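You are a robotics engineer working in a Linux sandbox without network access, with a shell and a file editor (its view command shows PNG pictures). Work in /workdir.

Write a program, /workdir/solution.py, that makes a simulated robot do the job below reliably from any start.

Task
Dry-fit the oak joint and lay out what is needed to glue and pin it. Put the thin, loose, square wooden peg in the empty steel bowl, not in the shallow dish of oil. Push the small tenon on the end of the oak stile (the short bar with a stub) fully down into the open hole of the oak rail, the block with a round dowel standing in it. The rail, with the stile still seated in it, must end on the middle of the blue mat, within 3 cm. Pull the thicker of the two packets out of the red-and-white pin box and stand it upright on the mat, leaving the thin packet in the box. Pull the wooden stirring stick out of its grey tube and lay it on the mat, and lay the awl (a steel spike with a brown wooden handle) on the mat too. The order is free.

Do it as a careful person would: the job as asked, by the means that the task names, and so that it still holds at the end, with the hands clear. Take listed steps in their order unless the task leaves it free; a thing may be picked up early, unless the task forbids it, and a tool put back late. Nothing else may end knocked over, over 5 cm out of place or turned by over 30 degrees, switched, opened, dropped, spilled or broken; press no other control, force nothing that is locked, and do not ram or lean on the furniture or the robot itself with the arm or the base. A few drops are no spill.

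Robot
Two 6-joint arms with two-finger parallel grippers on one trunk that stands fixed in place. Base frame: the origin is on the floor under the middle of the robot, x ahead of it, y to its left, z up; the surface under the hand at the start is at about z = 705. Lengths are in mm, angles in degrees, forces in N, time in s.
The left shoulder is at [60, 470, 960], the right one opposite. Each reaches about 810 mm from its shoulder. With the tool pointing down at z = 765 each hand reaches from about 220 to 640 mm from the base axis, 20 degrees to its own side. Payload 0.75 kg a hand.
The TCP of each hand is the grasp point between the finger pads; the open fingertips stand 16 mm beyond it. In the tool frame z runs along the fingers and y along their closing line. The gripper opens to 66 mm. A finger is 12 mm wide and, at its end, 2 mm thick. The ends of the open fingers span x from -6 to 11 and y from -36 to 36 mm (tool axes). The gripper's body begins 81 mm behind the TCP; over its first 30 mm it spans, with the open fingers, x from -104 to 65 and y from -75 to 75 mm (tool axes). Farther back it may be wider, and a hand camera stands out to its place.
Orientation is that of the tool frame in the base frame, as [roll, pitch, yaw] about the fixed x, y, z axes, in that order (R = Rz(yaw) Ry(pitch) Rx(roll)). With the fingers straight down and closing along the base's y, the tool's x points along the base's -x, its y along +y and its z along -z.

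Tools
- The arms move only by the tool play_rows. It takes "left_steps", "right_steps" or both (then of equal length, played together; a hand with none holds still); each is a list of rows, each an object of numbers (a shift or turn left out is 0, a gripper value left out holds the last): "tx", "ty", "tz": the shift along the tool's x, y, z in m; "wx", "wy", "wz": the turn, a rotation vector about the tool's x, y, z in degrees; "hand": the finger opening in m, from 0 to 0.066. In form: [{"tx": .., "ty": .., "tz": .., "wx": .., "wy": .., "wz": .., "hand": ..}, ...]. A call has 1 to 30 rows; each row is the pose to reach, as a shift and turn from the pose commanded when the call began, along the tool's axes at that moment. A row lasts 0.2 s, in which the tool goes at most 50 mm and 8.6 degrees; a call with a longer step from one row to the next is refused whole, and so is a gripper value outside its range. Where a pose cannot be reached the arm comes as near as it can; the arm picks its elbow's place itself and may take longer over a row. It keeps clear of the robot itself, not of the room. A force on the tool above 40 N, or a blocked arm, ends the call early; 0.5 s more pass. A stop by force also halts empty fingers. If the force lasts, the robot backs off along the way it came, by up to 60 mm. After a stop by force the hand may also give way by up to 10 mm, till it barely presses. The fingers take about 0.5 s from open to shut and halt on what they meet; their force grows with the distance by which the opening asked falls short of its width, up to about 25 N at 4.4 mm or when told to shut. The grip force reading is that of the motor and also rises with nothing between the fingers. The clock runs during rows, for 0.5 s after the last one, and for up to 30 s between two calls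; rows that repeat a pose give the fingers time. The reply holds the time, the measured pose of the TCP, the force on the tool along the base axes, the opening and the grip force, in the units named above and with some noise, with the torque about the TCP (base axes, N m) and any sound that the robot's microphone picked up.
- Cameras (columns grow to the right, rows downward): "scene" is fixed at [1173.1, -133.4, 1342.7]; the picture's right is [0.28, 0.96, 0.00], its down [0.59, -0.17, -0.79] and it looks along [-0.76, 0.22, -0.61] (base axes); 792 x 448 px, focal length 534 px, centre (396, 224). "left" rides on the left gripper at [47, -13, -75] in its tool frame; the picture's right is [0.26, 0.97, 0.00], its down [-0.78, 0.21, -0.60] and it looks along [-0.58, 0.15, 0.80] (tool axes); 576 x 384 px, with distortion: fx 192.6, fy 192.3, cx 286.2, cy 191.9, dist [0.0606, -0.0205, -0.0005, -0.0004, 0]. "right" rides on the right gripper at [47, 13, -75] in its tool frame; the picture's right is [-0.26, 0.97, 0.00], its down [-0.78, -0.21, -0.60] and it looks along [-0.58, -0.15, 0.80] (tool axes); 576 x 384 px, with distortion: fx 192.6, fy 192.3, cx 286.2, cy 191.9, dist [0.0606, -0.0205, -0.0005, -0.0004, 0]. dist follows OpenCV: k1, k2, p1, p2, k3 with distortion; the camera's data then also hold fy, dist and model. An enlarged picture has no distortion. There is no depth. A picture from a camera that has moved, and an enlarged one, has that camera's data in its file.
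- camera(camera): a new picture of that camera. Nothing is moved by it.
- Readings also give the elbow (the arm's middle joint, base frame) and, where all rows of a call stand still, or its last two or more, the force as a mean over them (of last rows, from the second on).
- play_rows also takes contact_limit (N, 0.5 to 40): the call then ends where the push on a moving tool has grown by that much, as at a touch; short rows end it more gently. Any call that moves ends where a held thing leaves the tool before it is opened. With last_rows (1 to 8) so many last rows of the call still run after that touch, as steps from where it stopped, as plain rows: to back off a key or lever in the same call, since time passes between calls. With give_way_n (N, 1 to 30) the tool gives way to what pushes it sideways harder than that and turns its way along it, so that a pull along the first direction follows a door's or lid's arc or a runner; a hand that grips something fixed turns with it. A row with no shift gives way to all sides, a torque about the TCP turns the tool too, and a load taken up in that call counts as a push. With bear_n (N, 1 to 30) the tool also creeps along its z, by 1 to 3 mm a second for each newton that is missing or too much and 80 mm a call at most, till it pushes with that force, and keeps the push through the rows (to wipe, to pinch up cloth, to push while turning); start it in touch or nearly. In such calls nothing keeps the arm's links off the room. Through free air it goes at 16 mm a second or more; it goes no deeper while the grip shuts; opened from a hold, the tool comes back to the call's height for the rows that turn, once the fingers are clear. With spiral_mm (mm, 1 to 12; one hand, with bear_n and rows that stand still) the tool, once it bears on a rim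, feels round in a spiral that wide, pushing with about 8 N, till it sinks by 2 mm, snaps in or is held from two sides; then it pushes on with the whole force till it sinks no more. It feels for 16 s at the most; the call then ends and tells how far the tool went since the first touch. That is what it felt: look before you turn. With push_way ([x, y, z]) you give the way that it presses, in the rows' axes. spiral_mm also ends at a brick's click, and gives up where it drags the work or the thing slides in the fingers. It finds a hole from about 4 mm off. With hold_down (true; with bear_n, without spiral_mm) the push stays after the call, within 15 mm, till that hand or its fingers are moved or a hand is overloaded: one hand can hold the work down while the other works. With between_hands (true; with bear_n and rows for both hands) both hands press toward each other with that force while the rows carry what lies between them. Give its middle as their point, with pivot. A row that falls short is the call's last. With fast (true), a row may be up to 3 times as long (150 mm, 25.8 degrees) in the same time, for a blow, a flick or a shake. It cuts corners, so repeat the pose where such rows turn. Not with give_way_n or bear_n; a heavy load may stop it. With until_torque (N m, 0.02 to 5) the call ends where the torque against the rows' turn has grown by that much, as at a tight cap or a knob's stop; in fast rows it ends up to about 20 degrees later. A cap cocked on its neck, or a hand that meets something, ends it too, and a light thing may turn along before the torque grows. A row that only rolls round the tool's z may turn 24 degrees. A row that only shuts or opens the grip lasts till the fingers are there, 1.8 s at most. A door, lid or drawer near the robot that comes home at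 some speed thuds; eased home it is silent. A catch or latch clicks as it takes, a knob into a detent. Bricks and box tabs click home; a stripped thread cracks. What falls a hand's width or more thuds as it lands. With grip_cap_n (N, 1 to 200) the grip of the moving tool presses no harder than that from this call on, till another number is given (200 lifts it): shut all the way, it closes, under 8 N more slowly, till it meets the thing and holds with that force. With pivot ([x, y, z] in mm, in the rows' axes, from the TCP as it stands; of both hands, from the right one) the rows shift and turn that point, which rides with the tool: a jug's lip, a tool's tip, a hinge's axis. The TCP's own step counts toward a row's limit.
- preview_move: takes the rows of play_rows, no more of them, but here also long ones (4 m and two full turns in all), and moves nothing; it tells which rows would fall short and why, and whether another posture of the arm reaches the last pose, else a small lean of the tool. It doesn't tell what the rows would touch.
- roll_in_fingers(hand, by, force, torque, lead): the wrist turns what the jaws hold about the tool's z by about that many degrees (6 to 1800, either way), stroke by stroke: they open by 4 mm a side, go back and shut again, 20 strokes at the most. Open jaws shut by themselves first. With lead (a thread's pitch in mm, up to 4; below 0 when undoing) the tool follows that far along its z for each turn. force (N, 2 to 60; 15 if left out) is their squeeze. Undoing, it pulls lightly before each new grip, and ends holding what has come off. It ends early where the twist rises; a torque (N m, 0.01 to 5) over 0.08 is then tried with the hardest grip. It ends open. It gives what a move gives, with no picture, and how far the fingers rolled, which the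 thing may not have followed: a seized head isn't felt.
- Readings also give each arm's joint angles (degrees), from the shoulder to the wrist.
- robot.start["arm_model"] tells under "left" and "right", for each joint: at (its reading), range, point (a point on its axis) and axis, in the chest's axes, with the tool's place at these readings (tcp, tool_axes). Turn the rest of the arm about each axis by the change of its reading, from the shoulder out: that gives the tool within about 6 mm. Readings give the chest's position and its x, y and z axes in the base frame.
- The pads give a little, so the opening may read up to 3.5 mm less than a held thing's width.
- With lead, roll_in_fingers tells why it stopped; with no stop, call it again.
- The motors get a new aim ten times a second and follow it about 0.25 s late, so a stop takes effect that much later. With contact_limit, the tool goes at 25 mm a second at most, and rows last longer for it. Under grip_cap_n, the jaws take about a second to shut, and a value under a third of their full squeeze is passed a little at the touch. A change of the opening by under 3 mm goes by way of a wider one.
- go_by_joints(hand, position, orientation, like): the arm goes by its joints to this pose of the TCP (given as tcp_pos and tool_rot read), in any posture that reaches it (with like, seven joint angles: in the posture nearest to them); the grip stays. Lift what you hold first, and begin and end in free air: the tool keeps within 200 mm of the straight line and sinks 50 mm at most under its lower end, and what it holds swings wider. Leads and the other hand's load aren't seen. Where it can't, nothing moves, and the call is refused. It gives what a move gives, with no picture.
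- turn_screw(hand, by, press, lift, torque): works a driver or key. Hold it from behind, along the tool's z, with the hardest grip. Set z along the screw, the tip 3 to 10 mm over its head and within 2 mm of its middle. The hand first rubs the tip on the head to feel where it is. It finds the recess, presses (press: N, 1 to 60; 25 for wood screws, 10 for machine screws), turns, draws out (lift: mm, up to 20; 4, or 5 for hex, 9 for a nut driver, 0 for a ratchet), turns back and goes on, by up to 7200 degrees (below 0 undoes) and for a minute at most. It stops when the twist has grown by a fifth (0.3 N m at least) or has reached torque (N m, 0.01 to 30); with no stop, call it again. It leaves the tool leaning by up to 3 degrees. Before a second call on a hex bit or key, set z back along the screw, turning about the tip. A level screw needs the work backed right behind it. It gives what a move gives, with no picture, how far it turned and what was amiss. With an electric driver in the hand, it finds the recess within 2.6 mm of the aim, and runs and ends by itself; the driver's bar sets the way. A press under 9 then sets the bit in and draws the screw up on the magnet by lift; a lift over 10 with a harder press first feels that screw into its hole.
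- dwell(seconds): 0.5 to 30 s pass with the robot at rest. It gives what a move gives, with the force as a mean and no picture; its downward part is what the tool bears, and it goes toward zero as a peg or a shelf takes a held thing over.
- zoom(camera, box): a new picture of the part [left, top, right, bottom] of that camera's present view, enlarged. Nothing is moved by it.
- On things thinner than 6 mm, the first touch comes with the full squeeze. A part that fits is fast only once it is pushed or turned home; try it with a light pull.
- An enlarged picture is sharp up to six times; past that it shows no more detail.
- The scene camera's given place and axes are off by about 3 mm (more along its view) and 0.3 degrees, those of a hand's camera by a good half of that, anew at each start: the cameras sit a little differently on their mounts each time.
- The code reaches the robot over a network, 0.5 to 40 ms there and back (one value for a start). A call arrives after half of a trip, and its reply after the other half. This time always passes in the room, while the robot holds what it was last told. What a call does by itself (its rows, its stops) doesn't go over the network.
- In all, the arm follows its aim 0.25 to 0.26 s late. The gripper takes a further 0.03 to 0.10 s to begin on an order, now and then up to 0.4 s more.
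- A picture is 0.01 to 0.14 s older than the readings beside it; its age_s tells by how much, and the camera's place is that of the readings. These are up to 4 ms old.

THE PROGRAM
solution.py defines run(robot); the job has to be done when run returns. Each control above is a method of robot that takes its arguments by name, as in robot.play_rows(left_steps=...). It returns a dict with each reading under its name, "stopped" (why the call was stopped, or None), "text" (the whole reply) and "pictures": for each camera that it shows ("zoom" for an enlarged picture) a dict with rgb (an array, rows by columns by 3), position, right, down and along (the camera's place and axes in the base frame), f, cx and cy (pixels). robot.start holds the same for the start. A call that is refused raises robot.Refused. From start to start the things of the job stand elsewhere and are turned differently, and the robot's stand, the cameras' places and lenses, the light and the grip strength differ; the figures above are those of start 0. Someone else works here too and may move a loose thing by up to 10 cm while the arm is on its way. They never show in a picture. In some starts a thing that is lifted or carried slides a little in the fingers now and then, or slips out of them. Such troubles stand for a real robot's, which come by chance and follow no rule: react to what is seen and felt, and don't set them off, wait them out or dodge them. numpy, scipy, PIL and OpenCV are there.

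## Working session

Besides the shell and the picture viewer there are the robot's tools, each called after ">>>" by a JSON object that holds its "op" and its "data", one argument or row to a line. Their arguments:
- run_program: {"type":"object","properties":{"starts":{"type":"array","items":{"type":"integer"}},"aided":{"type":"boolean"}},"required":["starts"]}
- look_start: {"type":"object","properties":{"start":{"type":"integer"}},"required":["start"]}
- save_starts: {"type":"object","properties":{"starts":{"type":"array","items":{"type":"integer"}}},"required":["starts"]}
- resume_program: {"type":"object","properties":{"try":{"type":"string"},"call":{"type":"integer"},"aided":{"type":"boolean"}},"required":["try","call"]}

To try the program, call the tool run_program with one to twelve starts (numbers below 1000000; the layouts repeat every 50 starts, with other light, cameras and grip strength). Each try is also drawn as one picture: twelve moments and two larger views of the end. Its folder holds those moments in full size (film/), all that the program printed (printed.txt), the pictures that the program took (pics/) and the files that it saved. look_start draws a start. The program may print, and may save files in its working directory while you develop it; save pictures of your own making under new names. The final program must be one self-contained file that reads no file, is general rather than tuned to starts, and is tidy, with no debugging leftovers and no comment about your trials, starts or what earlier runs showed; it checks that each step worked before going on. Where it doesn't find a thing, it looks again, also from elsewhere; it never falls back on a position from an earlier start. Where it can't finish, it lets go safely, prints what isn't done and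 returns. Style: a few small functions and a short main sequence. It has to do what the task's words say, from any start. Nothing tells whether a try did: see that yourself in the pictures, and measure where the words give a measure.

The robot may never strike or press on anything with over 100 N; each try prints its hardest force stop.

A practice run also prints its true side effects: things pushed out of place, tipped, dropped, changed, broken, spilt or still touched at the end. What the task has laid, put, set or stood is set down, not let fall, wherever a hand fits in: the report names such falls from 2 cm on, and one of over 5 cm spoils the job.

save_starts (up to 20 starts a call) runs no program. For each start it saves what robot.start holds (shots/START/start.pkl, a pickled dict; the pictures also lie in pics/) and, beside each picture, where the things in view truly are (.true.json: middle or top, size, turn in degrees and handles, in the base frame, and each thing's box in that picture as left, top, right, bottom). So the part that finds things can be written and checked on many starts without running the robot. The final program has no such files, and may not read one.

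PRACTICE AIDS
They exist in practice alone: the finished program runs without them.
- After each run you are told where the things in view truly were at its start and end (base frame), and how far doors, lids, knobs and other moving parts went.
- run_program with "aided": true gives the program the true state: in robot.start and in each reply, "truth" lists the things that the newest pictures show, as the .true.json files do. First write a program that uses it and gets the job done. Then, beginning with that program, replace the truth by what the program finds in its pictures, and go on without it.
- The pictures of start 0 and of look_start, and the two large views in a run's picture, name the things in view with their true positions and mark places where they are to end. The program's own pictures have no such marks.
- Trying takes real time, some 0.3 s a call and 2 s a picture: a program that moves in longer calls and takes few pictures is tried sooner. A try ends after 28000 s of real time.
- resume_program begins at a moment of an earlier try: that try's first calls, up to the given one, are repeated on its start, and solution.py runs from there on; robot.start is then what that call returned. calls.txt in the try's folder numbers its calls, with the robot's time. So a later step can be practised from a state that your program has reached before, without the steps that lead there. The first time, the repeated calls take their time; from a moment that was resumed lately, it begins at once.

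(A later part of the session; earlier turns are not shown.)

```bash
cd /workdir; cat src/s3_*.py src/s4_*.py
```

```text
# ---------------------------------------------------------------- what is known

# Standard deviations of the errors that the filter estimates.
SCENE_ERROR = [2.5, 2.5, 4, 0.25, 0.25, 0.25]
JOINT_ERROR = [0.9, 0.8, 1.2, 2.5, 2.0, 2.8]
SAG_ERROR = [0.4, 0.4, 0.4]
MOUNT_ERROR = [0.2, 0.2, 0.5, 0.12, 0.12, 0.12]
PLAY_ERROR = np.array([0.9, 0.9, 0.9, 0.25, 0.25, 0.25])
ON_SURFACE = [3, 3, 0.3, 0.2, 0.2, 3]
LEANING = [2.5, 2.5, 1.5, 2.5, 2.5, 6]
IN_FINGERS = [3, 0.5, 3, 1, 4, 1]
SURE, FOUND, STILL_THERE, GONE, WELL_SHOWN = 0.62, 0.5, 0.36, 0.24, 0.3
BENCH_POINTS = grid(span(200, 700, 8), span(-420, 300, 8), TABLE)[:, :3, 3]
MOST_ZOOM = {"scene": 6, "left": 2, "right": 2}


class World:
    """The poses of the things and the errors of the arms and cameras, with their covariance."""

    def __init__(self, robot):
        self.robot, self.benches, self.things, self.mounts = robot, {}, {}, {}
        arm = np.r_[JOINT_ERROR, SAG_ERROR, MOUNT_ERROR, PLAY_ERROR]
        errors = {"scene": SCENE_ERROR, "left": arm, "right": arm, **dict.fromkeys(SHAPES, ON_SURFACE)}
        ends = np.cumsum([len(e) for e in errors.values()])
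        self.slots = {name: np.arange(end - len(e), end) for (name, e), end in zip(errors.items(), ends)}
        self.state, self.covariance = np.zeros(ends[-1]), np.diag(np.concatenate(list(errors.values())) ** 2)
        self.bare = np.zeros(len(BENCH_POINTS), bool)
        self.read(robot.start)
        self.first = {camera: View(camera, picture, self.benches) for camera, picture in robot.start["pictures"].items()}
        for side in SIDES:
            self.mounts[side] = inv(self.tool[side]) @ self.first[side].given
            self.state[self.slots[side][9:12]] = mount_error(self.first[side], self.mounts[side])

    def read(self, reply):
        """Take over the arms' readings from a reply."""
        self.gap = {side: reply[side + "_finger_gap"] for side in SIDES}
        self.tool = {side: shift(*reply[side + "_tcp_pos"]) for side in SIDES}
        for side in SIDES:
            self.tool[side][:3, :3] = Rotation.from_euler("xyz", reply[side + "_tool_rot"], degrees=True).as_matrix()
        self.joints = {side: backward(side, self.tool[side]) for side in SIDES}

    def joint_error(self, side, joints, state):
        """By how much the joints stand beyond their readings: an offset each, and the sag."""
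        error = state[..., self.slots[side]]
        dips = np.radians(np.cumsum(joints[..., [1, 2, 4]], -1) - [80, 90, 90])
        return error[..., :6] + (error[..., 6:9] * np.cos(dips)) @ np.eye(6)[[1, 2, 4]]

    def hand_at(self, side, joints, state=None):
        """The true pose of a hand whose joints read so."""
        state = self.state if state is None else state
        return forward(side, joints + self.joint_error(side, joints, state)) @ twist(state[..., self.slots[side][15:]])

    def readings_for(self, side, poses):
        """What the joints have to read for the hand to be truly at the poses."""
        joints = backward(side, poses @ inv(twist(self.state[self.slots[side][15:]])))
        return joints - self.joint_error(side, joints, self.state)

    def pose(self, name, state=None):
        """The pose of a hand or a thing, for one state of the filter or many."""
        state = self.state if state is None else state
        if name in SIDES:
            return self.hand_at(name, self.joints[name], state)
        holder, pose, _ = self.things[name]
        centre = shift(*pose[:3, 3])
        pose = centre @ twist(state[..., self.slots[name]]) @ inv(centre) @ pose
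        return pose if holder is None else self.pose(holder, state) @ pose

    def camera_pose(self, view, state):
        error = state[..., self.slots[view.camera]]
        if view.camera == "scene":
            return view.given @ twist(error)
        return self.pose(view.camera, state) @ self.mounts[view.camera] @ twist(error[..., 9:15])

    def holder(self, name):
        return self.things[name][0] if name in self.things else None

    def held(self, side):
        return next((name for name in self.things if self.holder(name) == side), None)

    def missing(self):
        return [name for name in SHAPES if name not in self.things]

    def put(self, name, pose, error=ON_SURFACE, holder=None):
        """Believe a thing to be at the pose, riding in a hand if one is given."""
        slot = self.slots[name]
        self.things[name] = holder, pose if holder is None else inv(self.pose(holder)) @ pose, error
        self.state[slot] = self.covariance[slot] = self.covariance[:, slot] = 0
        self.covariance[slot, slot] = np.square(error)

    def loosen(self, side, keep):
        """Let what is known of a hand's play fade, as it does when the arm moves."""
        slot = self.slots[side][15:]
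        self.state[slot] *= keep
        self.covariance[slot] *= keep
        self.covariance[:, slot] *= keep
        self.covariance[slot, slot] += PLAY_ERROR ** 2 * (1 - keep ** 2)

    def bodies(self, *without):
        return [(SHAPES[name], self.pose(name)) for name in self.things if name not in without]

    def arm_bodies(self, side):
        upper, fore, _ = links(side, self.joints[side])
        return [(LINK, upper), (LINK, fore), (hand_shape(round(self.gap[side])), self.pose(side))]

    def surroundings(self, *names):
        """The corners of a box round the things, with some room to spare."""
        points = np.vstack([apply(self.pose(name), SHAPES[name].corners) for name in names])
        return block(*np.ptp(points, axis=0) + 30, (points.min(0) + points.max(0)) / 2)

    def height(self, points):
        """The height of the bench or the mat under the points."""
        if "mat" not in self.things:
            return np.full(points.shape[:-1], TABLE)
        return TABLE + 4.0 * (abs(apply(inv(self.pose("mat")), points)[..., :2]) < [160, 100]).all(-1)

    # -------- learning from pictures

    def look(self, camera, points=None):
        """Take a picture, enlarged round the points if given, and learn from it."""
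        box = None if points is None else self.zoom_box(camera, points)
        reply = self.robot.camera(camera=camera) if box is None else self.robot.zoom(camera=camera, box=box)
        view = View(camera, next(iter(reply["pictures"].values())), self.benches)
        self.learn(view)
        return view

    def zoom_box(self, camera, points):
        """The part of a camera's view round the points; None if they aren't in it."""
        view = self.first[camera]
        view.pose = self.camera_pose(view, self.state)
        spots = view.project(points)[0]
        low, high = np.clip(spots.min(0), 0, view.size), np.clip(spots.max(0), 0, view.size)
        half = view.size / 2 * np.clip(((high - low) / view.size).max(), 1 / MOST_ZOOM[camera], 1)
        middle = np.clip((low + high) / 2, half, view.size - half)
        return [int(v) for v in np.r_[middle - half, middle + half]] if (high > low).all() else None

    def aim(self, view):
        view.pose = self.camera_pose(view, self.state)
        view.bodies = self.arm_bodies("left") + self.arm_bodies("right") + [(BEAM, BEAM_POSE)]

    def learn(self, view):
        """Correct the filter by the things that a new picture shows in their places."""
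        prior = self.state.copy()
        self.aim(view)
        self.align(view)
        view.support = {name: self.check(name, [view]) for name in self.things}
        self.refine([view], [name for name in self.things if view.support[name][0] > STILL_THERE], prior)
        pixels, seen = view.pixels(BENCH_POINTS, view.cover(self.bodies()))
        self.bare |= seen & (view.colour("bench")[pixels] > 0.7)

    def check(self, name, views):
        """How well the views bear out a thing's pose, and how much of it they show."""
        pose, breadth = self.pose(name), np.median(np.ptp(SHAPES[name].corners, axis=0))
        views = [view for view in views if breadth * view.focal[0] > 9 * norm((pose - view.pose)[:3, 3])]
        if not views:
            return 0, 0
        score, shown = support(name, pose[None], views, [view.cover(self.bodies(name)) for view in views], 2.5)
        return score[0] * (shown[0] + 0.1) / max(shown[0], 0.1), shown[0]

    def align(self, view):
        """Bring a hand camera's pose near enough for the outlines to be fitted."""
        slot, names = self.slots[view.camera], [name for name in self.things if self.holder(name) is None]
        root = np.linalg.cholesky(self.covariance[np.ix_(slot, slot)])

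        def spread(state, noise):
            states = np.tile(state, (len(noise), 1))
            states[:, slot] += noise @ root.T
            return states

        def merit(states, slack):
            moves = view.pose @ inv(self.camera_pose(view, states))
            total = np.zeros(len(states))
            for name in names:
                score, shown = support(name, moves @ self.pose(name), [view], [cover], slack)
                total += score * shown * SHAPES[name].radius
            return total

        scatter = spread(self.state, np.random.default_rng(0).normal(size=(50, len(slot))))
        doubt = norm(between(view.pose, self.camera_pose(view, scatter))[:, 3:], axis=1).mean()
        if names and view.camera in SIDES and doubt > 0.7:
            cover, rounds = view.cover([]), ((1.2, 12), (0.6, 7), (0.35, 4), (0.2, 3), (0.1, 2))
            self.state = climb(merit, self.state, spread, rounds, 400, len(slot))[1]
            self.aim(view)

    def refine(self, views, names, prior):
        """Fit the outlines of the things to the views: an iterated, outlier-proof filter step."""
        if not names or not views:
            self.state = prior
            return
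        unit = np.eye(len(self.state))
        for name in names:
            holder, _, error = self.things[name]
            self.covariance[self.slots[name], self.slots[name]] += np.square(error) * (0.05 if holder else 0.005)
        for reach in (9, 6, 4, 3, 2, 2):
            parts, probes = [], self.state + np.vstack([0 * self.state, 0.01 * unit])
            for view in views:
                self.aim(view)
                camera, bodies = inv(self.camera_pose(view, probes)), self.bodies()
                for name in names:
                    offsets, slope, weight = view.edge_offsets(name, self.pose(name), bodies, reach)
                    seen = camera @ self.pose(name, probes)
                    parts.append((offsets, slope @ between(seen[0], seen[1:]).T * 100, weight))
            offsets, slope, weight = (np.concatenate(p) for p in zip(*parts))
            step = 0 * self.state
            for scale in reach / np.arange(1, 5):
                weighted = slope.T * weight / (1 + ((offsets - slope @ step) / scale) ** 2) / 5
                system = unit + self.covariance @ weighted @ slope
                step = np.linalg.solve(system, self.covariance @ weighted @ offsets + prior - self.state)
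            self.state = self.state + step
        covariance = np.linalg.solve(system, self.covariance)
        self.covariance = (covariance + covariance.T) / 2
        for view in views:
            self.aim(view)

    # -------- finding things

    def lying(self, name, views):
        """The poses in which a thing may lie on a free part of the bench, where its colour shows."""
        rest = resting(name)[:2 if name == "stile" else 1]
        spots = grid(span(190, 820, 6), span(-450, 480, 6), TABLE)
        spots[:, 2, 3] = self.height(spots[:, :3, 3])
        middles = spots[:, :3, 3] + [0, 0, rest[0, 2, 3]]
        fits, seen = sum(np.array([view.colour(name)[pixels] * seen, seen])
                         for view in views for pixels, seen in [view.pixels(middles)])
        fits /= seen + 0.01
        for shape, pose in self.bodies("mat", name) if name != "mat" else []:
            fits *= (abs(apply(inv(pose), middles) - shape.centre) > np.ptp(shape.corners, axis=0) / 2).any(1)
        full_turn = {"bowl": 0, "tube": 0, "rail": 350, "stile": 350, "awl": 350}.get(name, 175)
        yaws = turn("z", span(0, full_turn, 5 if name in ("mat", "stick") else 10))
        return chain(spots[np.argsort(-fits)[:np.clip((fits > 0.25).sum(), 1, 4000)]], yaws, rest)

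    def nested(self, name):
        """The poses in which a thing may sit on or in another one, and their error."""
        def within(holder, length, width, height, yaws):
            return chain(self.pose(holder), grid(span(-length, length, 3), span(-width, width, 3), height), turn("z", yaws))

        if name == "peg" and "rail" in self.things:
            yield within("rail", 72, 27, 25, span(0, 170, 10)), ON_SURFACE
        if name == "peg" and "bowl" in self.things:
            yield within("bowl", 15, 15, -11, span(0, 170, 10)), LEANING
        if name in ("packet", "thin packet") and "box" in self.things:
            length, width, height = SHAPES[name].corners.max(0)
            yield within("box", 62 - length, 39.5 - width, height - 33.5, span(-10, 10, 5)), ON_SURFACE
        if name == "stile" and "rail" in self.things:
            yield chain(self.pose("rail"), shift(z=span(0, 21, 3)), SEATS), LEANING
        if name == "stick" and "tube" in self.things:
            leans = chain(turn("z", span(0, 350, 10)), turn("y", span(3, 15, 3)), turn("z", span(0, 160, 20)))
            yield chain(self.pose("tube") @ shift(z=-51), grid(span(-8, 8, 8), span(-8, 8, 8)), leans,
                        shift(z=100) @ turn("y", 90)), LEANING

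    def find(self, name, views, enough=FOUND):
        """Search the views for a thing; tell whether it was found."""
        covers = [view.cover(self.bodies("mat", name)) for view in views]
        finds = [(*best_pose(name, poses, views, covers, scatter(error)), error) for poses, error in self.nested(name)]
        if max([score for score, _, _ in finds], default=0) < SURE:
            taken = [np.where(cover < 1e4, 0, cover) for cover in covers]
            score, pose = best_pose(name, self.lying(name, views), views, taken, scatter(ON_SURFACE))
            finds.append((score - 0.05 * bool(finds), pose, ON_SURFACE))
        score, pose, error = max(finds, key=lambda find: find[0])
        if score > enough:
            self.put(name, pose, error)
            self.refine([view for view in views if view.camera == "scene" or view is views[-1]], [name], self.state)
        return score > enough

    def track(self, name, views):
        """Follow a thing that has slid a little, on its surface or in the fingers."""
        covers = [view.cover(self.bodies(name)) for view in views]
        pose, (holder, _, error) = self.pose(name), self.things[name]

        def merit(poses, slack):
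            return support(name, poses, views, covers, slack)[0]

        spread = scatter(error, self.pose(holder) if holder else np.eye(4))
        score, moved = climb(merit, pose, spread, ((4, 7), (2, 5), (1, 3.5), (0.5, 2), (0.2, 1.5)), 300)
        slid = norm(apply(moved, SHAPES[name].corners) - apply(pose, SHAPES[name].corners), axis=1).max()
        if slid > 2.5 and score > max(merit(pose[None], 1.5)[0] + 0.08, STILL_THERE):
            self.put(name, moved, error, holder)
            self.refine(views, [name], self.state)

    def review(self, views, names=()):
        """Check the named things closely and the others in passing; search anew for those in doubt."""
        for name in [name for name in SHAPES if name in self.things]:
            score, shown = self.check(name, views)
            if shown > WELL_SHOWN and (name in names or score < STILL_THERE):
                self.track(name, views)
                score = self.check(name, views)[0]
                if score < STILL_THERE and not self.holder(name) and not self.find(name, views):
                    if score < GONE or name in names:
                        del self.things[name]


# ---------------------------------------------------------------- moving an arm

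ROW_KEYS = ("tx", "ty", "tz", "wx", "wy", "wz")
WIDE_OPEN, APPROACH = 66, 55
CRUISING_HEIGHT = TABLE + 150


def opening(width):
    return int(min(width + 16, WIDE_OPEN))


def leads(joints):
    """The joints stick, the more the farther the arm reaches: by how much an aim has to lead each, down and up."""
    upper, fore = np.sin(np.radians(np.cumsum(joints[1:3]) + [ELBOW_OFFSET, 0]))
    return np.array([[-0.17, -0.8 - 2.1 * upper - 0.65 * fore, -0.85, -0.12, -0.33, -0.12],
                     [0.17, 0.9 - 0.7 * upper - 0.8 * fore, 0.2, 0.12, 0.18, 0.12]])


class Arm:
    """Moves one arm along joint paths, making up for the friction in its joints."""

    def __init__(self, world, side):
        self.world, self.side, self.aim, self.width = world, side, None, 0
        self.home = tool_pose((300, 470 if side == "left" else -470, 1040))

    @property
    def joints(self):
        return self.world.joints[self.side]

    @property
    def pose(self):
        return self.world.pose(self.side)

    def take_reply(self, reply):
        before = self.world.tool[self.side]
        self.world.read(reply)
        self.world.loosen(self.side, np.exp(-norm(between(before, self.world.tool[self.side]) * [1, 1, 1, 4, 4, 4]) / 150))

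    def reset_aim(self):
        """Command the present pose outright, so that the next rows start from a known aim."""
        tool = self.world.tool[self.side]
        angles = Rotation.from_matrix(tool[:3, :3]).as_euler("xyz", degrees=True)
        self.aim = self.joints
        self.take_reply(self.world.robot.go_by_joints(
            hand=self.side, position=tool[:3, 3].tolist(), orientation=angles.tolist()))

    def play(self, aims, gap=None, **options):
        """Command the joint angles, a row for each."""
        for first in range(0, len(aims), 20):
            batch = np.array(aims[first:first + 20])
            steps = between(forward(self.side, self.aim), forward(self.side, batch)) / [1000, 1000, 1000, 1, 1, 1]
            rows = [dict(zip(ROW_KEYS, step), **({} if gap is None else {"hand": gap / 1000})) for step in steps.tolist()]
            reply = self.world.robot.play_rows(**{self.side + "_steps": rows}, **options)
            self.take_reply(reply)
            self.aim = batch[-1]
            if reply["stopped"]:
                self.aim = self.joints
                raise Setback(f"the {self.side} arm was stopped: {reply['stopped']}")

    def subdivide(self, path, pace):
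        """Fill in a joint path, so that the tool goes at most pace mm and 6 degrees in a step."""
        dense = []
        for a, b in zip(path, path[1:]):
            poses = forward(self.side, np.linspace(a, b, 9))
            steps = between(poses[:-1], poses[1:]) * 8
            count = max(norm(steps[:, :3], axis=1).max() / pace, norm(steps[:, 3:], axis=1).max() / 6, abs(b - a).max() / 8)
            dense += list(np.linspace(a, b, int(count) + 2)[1:])
        return dense

    def follow(self, path, pace, gap=None):
        """Move the joints through the path, with each aim leading its joint by the friction."""
        here, lead, aims = self.joints, self.aim - self.joints, [self.aim]
        for joints in self.subdivide([here, *path], pace):
            (low, high), fading = leads(joints), np.exp(-abs(joints - here) / 10)
            low, high = low + np.minimum(lead - low, 0) * fading, high + np.maximum(lead - high, 0) * fading
            here, lead = joints, np.clip(lead + [3, 8, 3, 3, 3, 3] * (joints - here), low, high)
            aims.append(joints + lead)
        self.play(self.subdivide(aims, 45), gap)

    def slide(self, pose, pace=10, gap=None):
        """Move the hand in a straight line."""
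        step = between(self.pose, pose)
        shares = np.linspace(0, 1, int(norm(step) / pace) + 2)[1:, None]
        self.follow(self.world.readings_for(self.side, self.pose @ twist(shares * step)), 2 * pace, gap)

    def settle(self, pose, tolerance=1.2, rounds=4, gap=None):
        """Correct the aim until the readings put the hand at the pose."""
        for _ in range(rounds):
            if norm(between(self.pose, pose)) > tolerance:
                self.follow([self.world.readings_for(self.side, pose)], 10, gap)

    def slopes(self, point):
        """How far a point that rides with the hand moves for a degree of waist, shoulder and elbow."""
        moved = self.world.hand_at(self.side, self.joints + 0.01 * np.eye(6)[:3]) @ inv(self.pose)
        return (apply(moved, point[None])[:, 0] - point).T * 100

    def nudge(self, degrees, rows=1):
        """Change the aims of waist, shoulder and elbow alone, so that the wrist stays stuck where it is."""
        self.play(np.linspace(self.aim, self.aim + np.r_[degrees, 0, 0, 0], rows + 1)[1:])

    def press(self, force):
        """Bear straight down."""
        self.play([self.aim] * 10, bear_n=force, push_way=(-self.world.tool[self.side][2, :3]).tolist())
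        self.reset_aim()

    def fingers(self, gap):
        self.play([self.aim] * 3, gap)
        return self.world.gap[self.side]

    def let_go(self, width):
        """Open the fingers and draw back."""
        self.fingers(opening(width))
        self.slide(self.pose @ shift(z=-APPROACH))
        self.fingers(WIDE_OPEN)

    def has_lost(self):
        """Tell whether the held thing has left the fingers, and forget its place if so."""
        name = self.world.held(self.side)
        if name and self.world.gap[self.side] < self.width - 7:
            del self.world.things[name]
            return True
        return False

    def travel(self, pose, gap=None):
        """Take the hand to the pose, over the top of what stands on the bench."""
        goal, room = self.world.readings_for(self.side, pose), Room(self.world, self.side)
        if leeway(goal) < -1:
            raise Setback(f"the {self.side} arm doesn't reach its goal")
        best = max(self.routes(goal, room), key=lambda route: room.along(self.subdivide(route, 25)))
        if room.along(self.subdivide(best, 25)) < -3:
            raise Setback(f"the {self.side} arm has no free way")
        self.follow(best[1:], 30, gap)

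    def routes(self, goal, room):
        """Joint paths from here to the goal, the more direct ones first."""
        start, end = forward(self.side, self.joints), forward(self.side, goal)
        if norm(between(start, end) * [1, 1, 1, 2, 2, 2]) < 100:
            yield [self.joints, goal]
        for height, inward in product(CRUISING_HEIGHT + span(0, 140, 70), (0, 0.5, -0.5)):
            tops = []
            for pose in (start, end):
                rise, toward = max(height - room.lowest(pose), 0), (shoulder(self.side) - pose[:3, 3])[:2]
                tops.append(backward(self.side, shift(*toward / norm(toward) * inward * rise, rise) @ pose))
            if leeway(np.array(tops)).min() > min(0, leeway(self.joints), leeway(goal)) - 1:
                yield [self.joints, *tops, goal]
        yield [self.joints, goal]

    def park(self):
        if norm(between(self.pose, self.home)) > 60:
            self.travel(self.home)


class Room:
    """What one hand, and the thing in it, has to keep clear of."""

    def __init__(self, world, side):
        self.world, self.side, self.held = world, side, world.held(side)
        self.load = [(hand_shape(round(world.gap[side])), np.eye(4))]
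        if self.held:
            self.load.append((SHAPES[self.held], inv(world.pose(side)) @ world.pose(self.held)))
        others = world.bodies("mat", self.held) + world.arm_bodies(SIDES[side == "left"]) + [(BEAM, BEAM_POSE)]
        self.points = np.vstack([apply(pose, shape.points[::2]) for shape, pose in others])

    def lowest(self, hand):
        return min(apply(hand @ pose, shape.corners)[:, 2].min() for shape, pose in self.load)

    def clearance(self, joints):
        hand = self.world.hand_at(self.side, joints)
        bodies = [(shape, hand @ pose) for shape, pose in self.load] + [(LINK, links(self.side, joints)[1])]
        return min(self.lowest(hand) - TABLE, *(shape.distance(apply(inv(pose), self.points)) for shape, pose in bodies))

    def along(self, path):
        """The least clearance on a path, up to an ample 25 mm; less is needed near its ends."""
        ends = np.minimum(np.arange(len(path)) + 1, np.arange(len(path))[::-1])
        rooms = np.array([self.clearance(joints) for joints in path])
        return np.minimum(rooms + np.maximum(20 - 5 * ends, 0) * (rooms > 0), 25).min()
```

```bash
cd /workdir; cat src/s5_*.py src/s6_*.py
```

```text
# ---------------------------------------------------------------- choosing grips and places

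NEVER = 1e6
# For each thing: (points to grip, turns that put the closing line along y and the hand over z,
# width there, how far the fingertips go past the point, extra cost).
HOLDS = {
    "peg": [([(x, 0, 0) for x in (0, -10, 10)], turn("x", span(0, 270, 90)), 10, (2,), 0)],
    "rail": [([(x, 0, 6) for x in (0, -10, 10)], [np.eye(4)], 60, (16, 10), 0),
             ([(40, 0, 45)], [turn("z", 90)], 10, (12,), 30)],
    "stile": [([(x, 0, 0) for x in (-12, -25, -38)], turn("x", [0, 180]), 40, (11, 7), 0),
              ([(x, 0, 0) for x in (-12, -25, -38)], turn("x", [90, 270]), 30, (15, 7), 0)],
    "packet": [([(x, 0, 36) for x in span(-36, 36, 6)], [np.eye(4)], 44, (5,), 0),
               ([(x, 0, 25) for x in span(-24, 24, 12)], [np.eye(4)], 44, (12,), 0)],
    "stick": [([(x, 0, 0) for x in (0, -30, 30, -55, 55, -75, 75)], turn("x", [0, 180]), 16, (9, 5, 2), 0)],
    "awl": [([(x, 0, 0) for x in (-35, -45)], turn("x", span(-45, 45, 15)), 37, (13, 9), 0)],
}
BALANCE = {"peg": (0, 0.02), "rail": (0, 0.15), "stile": (-12, 0.03), "packet": (0, 0.15),
           "stick": (0, 0.02), "awl": (-35, 0.03)}


@lru_cache(maxsize=None)
def grips(name):
    """The ways to grip a thing, as arrays: the tool's pose in its axes, its width, and a cost."""
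    found, (balance, lever) = [], BALANCE[name]
    for points, turns, width, depths, extra in HOLDS[name]:
        for point, axes, yaw, lean, depth in product(points, turns, (0, 180), span(-60, 60, 7.5), depths):
            past = (depth - 7 * abs(np.sin(np.radians(lean)))) / np.cos(np.radians(lean))
            pose = shift(*point) @ axes @ tool_pose((0, 0, 0), yaw, lean) @ shift(-4, 0, past - 16)
            room = hand_shape(WIDE_OPEN + 4).distance(apply(inv(pose), SHAPES[name].points[::3]))
            if room > 3:
                found.append((pose, width, extra + lever * abs(point[0] - balance) + 4 * (1 - depth / depths[0])))
    return [np.array(column) for column in zip(*found)]


def squeeze_cost(room, ample):
    """Nothing for ample room, more as it gets tight, and NEVER for a touch."""
    return np.where(room < 0.5, NEVER, 5 * np.maximum(1 - room / ample, 0) ** 2)


def posture_cost(world, side, poses, width, grace=0):
    """How awkward the tool poses are for an arm; NEVER if out of reach or too near the bench or the robot."""
    joints = world.readings_for(side, poses)
    cost = np.where(leeway(joints) + grace < 2, NEVER, 20 / (np.maximum(leeway(joints), 0) + 2))
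    cost += 6 * (1 + poses[..., 2, 2]) + (joints[..., 3] / 90) ** 2 + (joints[..., 5] / 120) ** 2
    shape, chosen = hand_shape(opening(width)), cost < NEVER
    points = np.vstack([shape.corners, shape.edge[::3]])
    x, z = (poses[chosen][:, axis] @ np.c_[points, np.ones(len(points))].T for axis in (0, 2))
    beam = np.maximum(x - 170, abs(z - 813) - 20).min(1)
    cost[chosen] += squeeze_cost(beam + 2 * grace - 12, 20)
    cost[chosen] += squeeze_cost(z[:, points[:, 2] < 0].min(1) + 2 * grace - TABLE - 10, 15)
    cost[chosen] += NEVER * (z.min(1) + grace < world.height(poses[chosen][:, :3, 3]) + 0.5)
    return cost


def crowding(clouds, pose, width, grace=0):
    """How tight it is for the hand among the point clouds, on its way in and as the fingers close."""
    poses, shape = inv(pose @ shift(z=np.array([0, -20, -APPROACH]))), hand_shape(opening(width), opening(width) - width)
    near = [cloud for cloud in clouds if norm(cloud[::20] - pose[:3, 3], axis=1).min() < 260]
    return sum(squeeze_cost(shape.distance(apply(poses, cloud).reshape(-1, 3)) + grace, 10) for cloud in near)


def clouds(world, *without):
    return [apply(pose, shape.points[::2]) for shape, pose in world.bodies("mat", *without)]


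def cheapest(costs, extra, count=1, limit=250):
    """The (total, index) pairs with the least sum of a known cost and a slowly computed extra one."""
    best = []
    for index in np.argsort(costs)[:limit]:
        if costs[index] >= (best[-1][0] if len(best) == count else NEVER):
            break
        best = sorted(best + [(costs[index] + extra(index), index)])[:count]
    return [pair for pair in best if pair[0] < NEVER]


def spaced(world, name, poses, ample):
    """The poses that leave room between a thing and the others, and what they cost."""
    others = cKDTree(np.vstack(clouds(world, name))[:, :2])
    outline = np.vstack([SHAPES[name].corners[::4], SHAPES[name].skin[:40]])
    room = others.query(apply(poses, outline)[..., :2], distance_upper_bound=60)[0].min(1)
    return poses[room > 8], squeeze_cost(room[room > 8], ample) + squeeze_cost(room[room > 8] - 7.5, 12)


def mat_margin(world, name, poses):
    """How far inside the mat's edges a thing would lie."""
    corners = apply(inv(world.pose("mat")) @ poses, SHAPES[name].corners)
    return ([160, 100] - abs(corners[..., :2])).min((-1, -2))


def seating_cost(world, rails):
    """For each pose of the rail, how hard it would be to bring the stile there, directly or by a stopover."""
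    holds, widths, costs = grips("stile")
    some = (holds[:, 0, 2] > 0.4) & (widths == 40) & (costs < 0.5)
    best = np.full(len(rails), 100.0)
    for side in SIDES if "stile" in world.things else ():
        picks = posture_cost(world, side, world.pose("stile") @ holds[some], 40)
        picks = np.minimum(picks, np.where(holds[some, 0, 2] < 0.65, 20, NEVER))
        seats = posture_cost(world, side, chain(rails, SEATS, holds[some]), 40, -3).reshape(len(rails), -1, len(picks))
        best = np.minimum(best, (seats + picks).min((1, 2)))
    return best


def goals(world, name):
    """The poses in which a thing may end, and what they cost."""
    yaws = turn("z", span(0, 345, 15))
    if name == "stile":
        return world.pose("rail") @ SEATS, np.zeros(len(SEATS))
    if name == "peg":
        poses = chain(shift(*world.pose("bowl")[:2, 3], TABLE + 9), yaws, resting(name))
        return poses, np.zeros(len(poses))
    top = shift(*world.pose("mat")[:2, 3], TABLE + 4) @ turn("z", heading(world.pose("mat")))
    if name == "rail":
        poses, costs = spaced(world, name, chain(top, grid((-8, 0, 8), (-8, 0, 8)), yaws, resting(name)), 35)
        return poses, costs + 0.3 * norm((poses - top)[:, :2, 3], axis=1) + seating_cost(world, poses)
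    poses = chain(top, grid(span(-140, 140, 10), span(-80, 80, 10)), yaws)
    poses, costs = spaced(world, name, poses[mat_margin(world, name, poses) > 3], 35)
    costs += squeeze_cost(mat_margin(world, name, poses) - 2.5, 15) + 4 - norm((poses - top)[:, :2, 3], axis=1) / 40
    drops = np.array([0, 4, 8] if name == "stick" else [0])
    rests = chain(shift(z=drops), resting(name))
    return chain(poses, rests), (costs[:, None] + np.repeat(drops / 4, len(resting(name)))).ravel()


def sample(count, most):
    return np.random.default_rng(0).permutation(count)[:most]


def stopovers(world, name):
    """Free places on the bench from which a thing can be taken to its goal, and what that would cost."""
    poses, costs = spaced(world, name, chain(grid(span(290, 530, 30), span(-300, 150, 30), TABLE), turn("z", span(0, 330, 30))), 60)
    footprint = apply(poses, block(*np.ptp(SHAPES[name].corners, axis=0) + 50))[..., :2]
    bare = cKDTree(BENCH_POINTS[world.bare, :2]).query(footprint)[0].max(1) < 14
    chosen = np.flatnonzero(bare)[np.argsort(costs[bare])[:500]]
    rests, (ends, end_costs), (holds, widths, hold_costs) = resting(name), goals(world, name), grips(name)
    poses, some = chain(poses[chosen], rests[:1] if name == "awl" else rests), sample(len(ends), 200)
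    onward = np.full(len(poses), 200.0)
    for side in SIDES:
        gap, tried = widths.max(), sample(len(holds), 400)
        last = (posture_cost(world, side, ends[some, None] @ holds[tried], gap) + end_costs[some, None]).min(0, initial=NEVER) + hold_costs[tried]
        best = np.argsort(last)[:min(60, (last < NEVER).sum())]
        if len(best):
            onward = np.minimum(onward, (posture_cost(world, side, poses[:, None] @ holds[tried[best]], gap) + last[best]).min(1))
    onward = np.repeat(onward.reshape(len(chosen), -1), len(rests) if name == "awl" else 1, axis=1)
    costs = (onward + costs[chosen, None]).ravel()
    poses = chain(poses, inv(rests[0]) @ rests) if name == "awl" else poses
    return poses, costs


def placing(world, side, name, holds, widths, hold_costs, ends, end_costs, grace=0):
    """The cheapest pair of a grip and an end pose, as (cost, index of the grip, end pose); or None."""
    some = sample(len(ends), 150000 // len(holds))
    hands = ends[some, None] @ holds
    costs = posture_cost(world, side, hands, max(widths), grace) + end_costs[some, None] + hold_costs
    others, hands = clouds(world, name), hands.reshape(-1, 4, 4)
    for cost, index in cheapest(costs.ravel(), lambda k: crowding(others, hands[k], widths[k % len(holds)], grace)):
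        return cost, index % len(holds), ends[some[index // len(holds)]]


def picking(world, side, name):
    """The best grips that an arm can take on a thing where it is, as (cost, index) pairs."""
    holds, widths, costs = grips(name)
    hands, others = world.pose(name) @ holds, clouds(world, name)
    for width in np.unique(widths):
        reach = [posture_cost(world, side, hands @ step, width) for step in (np.eye(4), shift(z=-APPROACH))]
        costs = costs + np.where(widths == width, reach[0] + NEVER * (reach[1] >= NEVER), 0)
    return cheapest(costs, lambda k: crowding(others, hands[k], widths[k]), 100, 400)


def choose_grip(world, name):
    """The arm, the grip and the thing's width there, to take it to its goal or else to a stopover."""
    holds, widths, _ = grips(name)
    picks = {side: picking(world, side, name) for side in SIDES}
    for targets in (goals, stopovers):
        ends, plans = targets(world, name), []
        for side in (side for side in SIDES if picks[side] and len(ends[0])):
            costs, chosen = (np.array(column) for column in zip(*picks[side]))
            plan = placing(world, side, name, holds[chosen], widths[chosen], costs, *ends)
            plans += [(plan[0], side, chosen[plan[1]])] if plan else []
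        if plans:
            _, side, index = min(plans)
            return side, holds[index], widths[index]
    raise Setback(f"no arm can take the {name}")


def choose_place(world, side, name, width):
    """Where to set down the held thing, and whether that is its goal."""
    hold = inv(world.pose(name)) @ world.pose(side)
    for targets in (goals, stopovers):
        ends = targets(world, name)
        plan = len(ends[0]) and placing(world, side, name, hold[None], [width], 0, *ends, 1)
        if plan:
            return plan[2], targets is goals
    raise Setback(f"there is no place to set down the {name}")


def come_to_rest(world, name, pose):
    """Where a thing will lie that is let go at the pose."""
    if name in ("stick", "awl"):
        return shift(*pose[:2, 3], world.height(pose[:3, 3])) @ turn("z", heading(pose)) @ resting(name)[0]
    return pose


# ---------------------------------------------------------------- the work

ORDER = ("peg", "rail", "stile", "packet", "stick", "awl")
DESTINATION = {"peg": "bowl", "stile": "rail"}
LIFT = {"packet": 100, "stick": 135}
BENCH_PARTS = [block(330, 380, 130, (x, y, TABLE + 55)) for x in (370, 640) for y in (-170, 190)]
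LOOKOUTS = [("right", (340, -170, 1010)), ("left", (380, 170, 1030)), ("left", (540, 290, 1000)),
            ("right", (480, -220, 960)), ("right", (300, -60, 930)), ("left", (440, 120, 960))]
ATTEMPTS, ROUNDS, PECKS = 8, 3, 8


class Worker:
    """Looks for the things and moves them with both arms."""

    def __init__(self, robot):
        self.world, self.unseen = World(robot), set()
        self.arms = {side: Arm(self.world, side) for side in SIDES}
        for arm in self.arms.values():
            arm.reset_aim()

    def arm(self, side):
        """One arm to work with, after the other has got out of its way."""
        self.arms[SIDES[side == "left"]].park()
        return self.arms[side]

    def park(self):
        for arm in self.arms.values():
            arm.park()

    def survey(self, lookouts=0):
        """Look over the bench, from ever more places, until all things are known."""
        world, views = self.world, []
        self.park()
        for stage, lookout in enumerate([None, *LOOKOUTS]):
            if lookout is None:
                fresh = [world.look("scene", part) for part in BENCH_PARTS]
            elif not world.held(lookout[0]):
                side, point = lookout
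                self.arm(side).travel(tool_pose(point), WIDE_OPEN)
                fresh = [world.look(side), world.look(side, block(200, 300, 1, (point[0] + 60, point[1], TABLE)))]
            views += fresh
            world.review(fresh)
            for name in world.missing():
                world.find(name, views, SURE if stage < lookouts else FOUND)
            if stage >= lookouts and self.unseen.issuperset(world.missing()):
                break
        self.unseen = set(world.missing())

    def need(self, *names):
        """Search for what has got lost; these things must be known."""
        self.unseen -= set(names)
        if not self.unseen.issuperset(self.world.missing()):
            self.survey()
        self.expect(*names)

    def expect(self, *names):
        for name in names:
            if name not in self.world.things:
                raise Setback(f"the {name} isn't to be seen")

    def watch(self, arm, names, wide=False):
        """Look closely at things, and see that they are where they are believed to be."""
        world, points = self.world, self.world.surroundings(*names)
        views = [world.look(arm.side)] if wide else []
        views += [world.look(camera, points) for camera in ("scene", arm.side)]
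        world.review(views, names)
        self.expect(*names)

    def confirm(self, arm, name, hand, width):
        """See that a planned pose of the hand is still within reach and free."""
        if max(posture_cost(self.world, arm.side, hand[None], width, 2.5)[0],
               crowding(clouds(self.world, name), hand, width, 2.5)) >= NEVER:
            raise Setback(f"the hand no longer fits at the {name}")

    def pick_up(self, name):
        world = self.world
        side, hold, width = choose_grip(world, name)
        arm, planned = self.arm(side), world.pose(name)
        arm.travel(planned @ hold @ shift(z=-APPROACH), WIDE_OPEN)
        self.watch(arm, [name], wide=True)
        if norm(between(planned @ hold, world.pose(name) @ hold)) > 25:
            raise Setback(f"the {name} has moved")
        self.confirm(arm, name, world.pose(name) @ hold, width)
        above = hold @ shift(z=-28)
        arm.slide(world.pose(name) @ above)
        self.watch(arm, [name])
        arm.settle(world.pose(name) @ above, gap=opening(width))
        arm.slide(world.pose(name) @ hold, 5, opening(width))
        arm.settle(world.pose(name) @ hold, 1.5, 2)
        if not width - 7 < arm.fingers(0) < width + 1.3:
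            arm.let_go(width)
            raise Setback(f"the fingers missed the {name}")
        off = between(arm.pose, world.pose(name) @ hold) * [1, 0, 1, 0, 1, 0]
        world.put(name, arm.pose @ twist(off) @ inv(hold), IN_FINGERS, side)
        arm.width, axis = width, world.pose(name)[:3, 0]
        way = axis * np.sign(axis[2]) if abs(axis[2]) > 0.9 else np.array([0, 0, 1])
        arm.slide(shift(*way * LIFT.get(name, 50)) @ arm.pose)
        self.check_hold(arm, name)

    def check_hold(self, arm, name):
        """Make sure that the thing is still in the fingers, and see how it sits there."""
        if arm.has_lost():
            raise Setback(f"the {name} has slipped out of the fingers")
        self.watch(arm, [name])

    def hand_for(self, arm, name, pose, height=0):
        """The pose of the hand that holds the thing so high over the pose."""
        return shift(z=height) @ pose @ inv(self.world.pose(name)) @ arm.pose

    def set_down(self, name):
        world, arm = self.world, self.arm(self.world.holder(name))
        pose, final = choose_place(world, arm.side, name, arm.width)
        base = DESTINATION.get(name, "mat")
        planned, seating = world.pose(base), final and name == "stile"
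        arm.travel(self.hand_for(arm, name, pose, APPROACH))
        self.check_hold(arm, name)
        self.watch(arm, [base] if final else [name], wide=True)
        if final:
            if norm((world.pose(base) - planned)[:3, 3]) > 15:
                raise Setback(f"the {base} has moved")
            pose = world.pose(base) @ inv(planned) @ pose if seating else shift(*(world.pose(base) - planned)[:2, 3]) @ pose
        self.confirm(arm, name, self.hand_for(arm, name, pose), arm.width)
        if seating:
            self.insert(arm, inv(world.pose(base)) @ pose)
        else:
            arm.slide(self.hand_for(arm, name, pose, 14))
            self.check_hold(arm, name)
            arm.settle(self.hand_for(arm, name, pose, 12), 1.5)
            arm.slide(self.hand_for(arm, name, pose, -1), 4)
        pose = world.pose(name) if seating else come_to_rest(world, name, pose)
        world.put(name, pose, LEANING if final and name in DESTINATION else ON_SURFACE)
        arm.let_go(arm.width)
        self.watch(arm, [name])

    def insert(self, arm, seat):
        """Feed the tenon into the mortise by sight, trying again if it lands on the rim, and push it home."""
        world = self.world

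        def hand(height):
            return self.hand_for(arm, "stile", world.pose("rail") @ seat, height)

        for miss in range(PECKS):
            arm.slide(hand(TENON_LENGTH + 22))
            self.watch(arm, ["stile", "rail"])
            above = world.readings_for(arm.side, hand(TENON_LENGTH)) - [0, 0.9, 0, 0, 0, 0]
            arm.follow([above], 5)
            self.watch(arm, ["stile", "rail"])
            if self.peck(arm, 0.3 * miss * np.array([np.cos(2.4 * miss), np.sin(2.4 * miss), 0])):
                break
        else:
            arm.slide(hand(TENON_LENGTH + 22))
            raise Setback("the tenon doesn't go into the mortise")
        arm.slide(hand(-2), 4)
        arm.press(15)
        self.watch(arm, ["stile", "rail"])

    def peck(self, arm, aside):
        """Line the tenon up with waist and elbow, lower it with the shoulder, and tell whether it went in."""
        def tip():
            return (self.world.pose("stile") @ shift(TENON_TIP))[:3, 3]

        mouth = (self.world.pose("rail") @ MORTISE)[:3, 3] + aside
        for _ in range(30):
            slopes = arm.slopes(tip())
            way = mouth - tip()
            if norm(way - slopes[:, 1] * way[2] / slopes[2, 1]) < 0.5 or way[2] > -1:
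                break
            arm.nudge(np.clip(0.7 * np.linalg.solve(slopes, way), -0.12, 0.12) * [1, 0, 1])
        arm.nudge([0, (way[2] - 2) / slopes[2, 1], 0], 6)
        arm.nudge(np.linalg.solve(slopes, [0, 0, -8]), 4)
        return tip()[2] < mouth[2] - 6

    def done(self, name):
        world = self.world
        base = DESTINATION.get(name, "mat")
        if name not in world.things or base not in world.things or world.holder(name):
            return False
        pose = inv(world.pose(base)) @ world.pose(name)
        if name == "peg":
            return norm(pose[:2, 3]) < 35 and pose[2, 3] < 10
        if name == "stile":
            return pose[2, 0] < -0.98 and norm(pose[:2, 3] - MORTISE[:2, 3]) < 5 and pose[2, 3] < SEATS[0, 2, 3] + 2
        if name == "rail":
            return norm(pose[:2, 3]) < 22
        return mat_margin(world, name, world.pose(name)) > -10

    def bring(self, name):
        """Take a thing to its goal, trying again after each setback."""
        for _ in range(ATTEMPTS):
            if self.done(name):
                return
            try:
                self.need(name, DESTINATION.get(name, "mat"))
                if not self.world.holder(name):
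                    self.pick_up(name)
                self.set_down(name)
            except Setback as reason:
                print(reason)
                for arm in self.arms.values():
                    arm.has_lost()


def run(robot):
    worker = Worker(robot)
    worker.survey(lookouts=2)
    for name in ORDER:
        worker.bring(name)
        if any(worker.world.held(side) for side in SIDES):
            break
    worker.park()
    print("not done:", [name for name in ORDER if not worker.done(name)])
```

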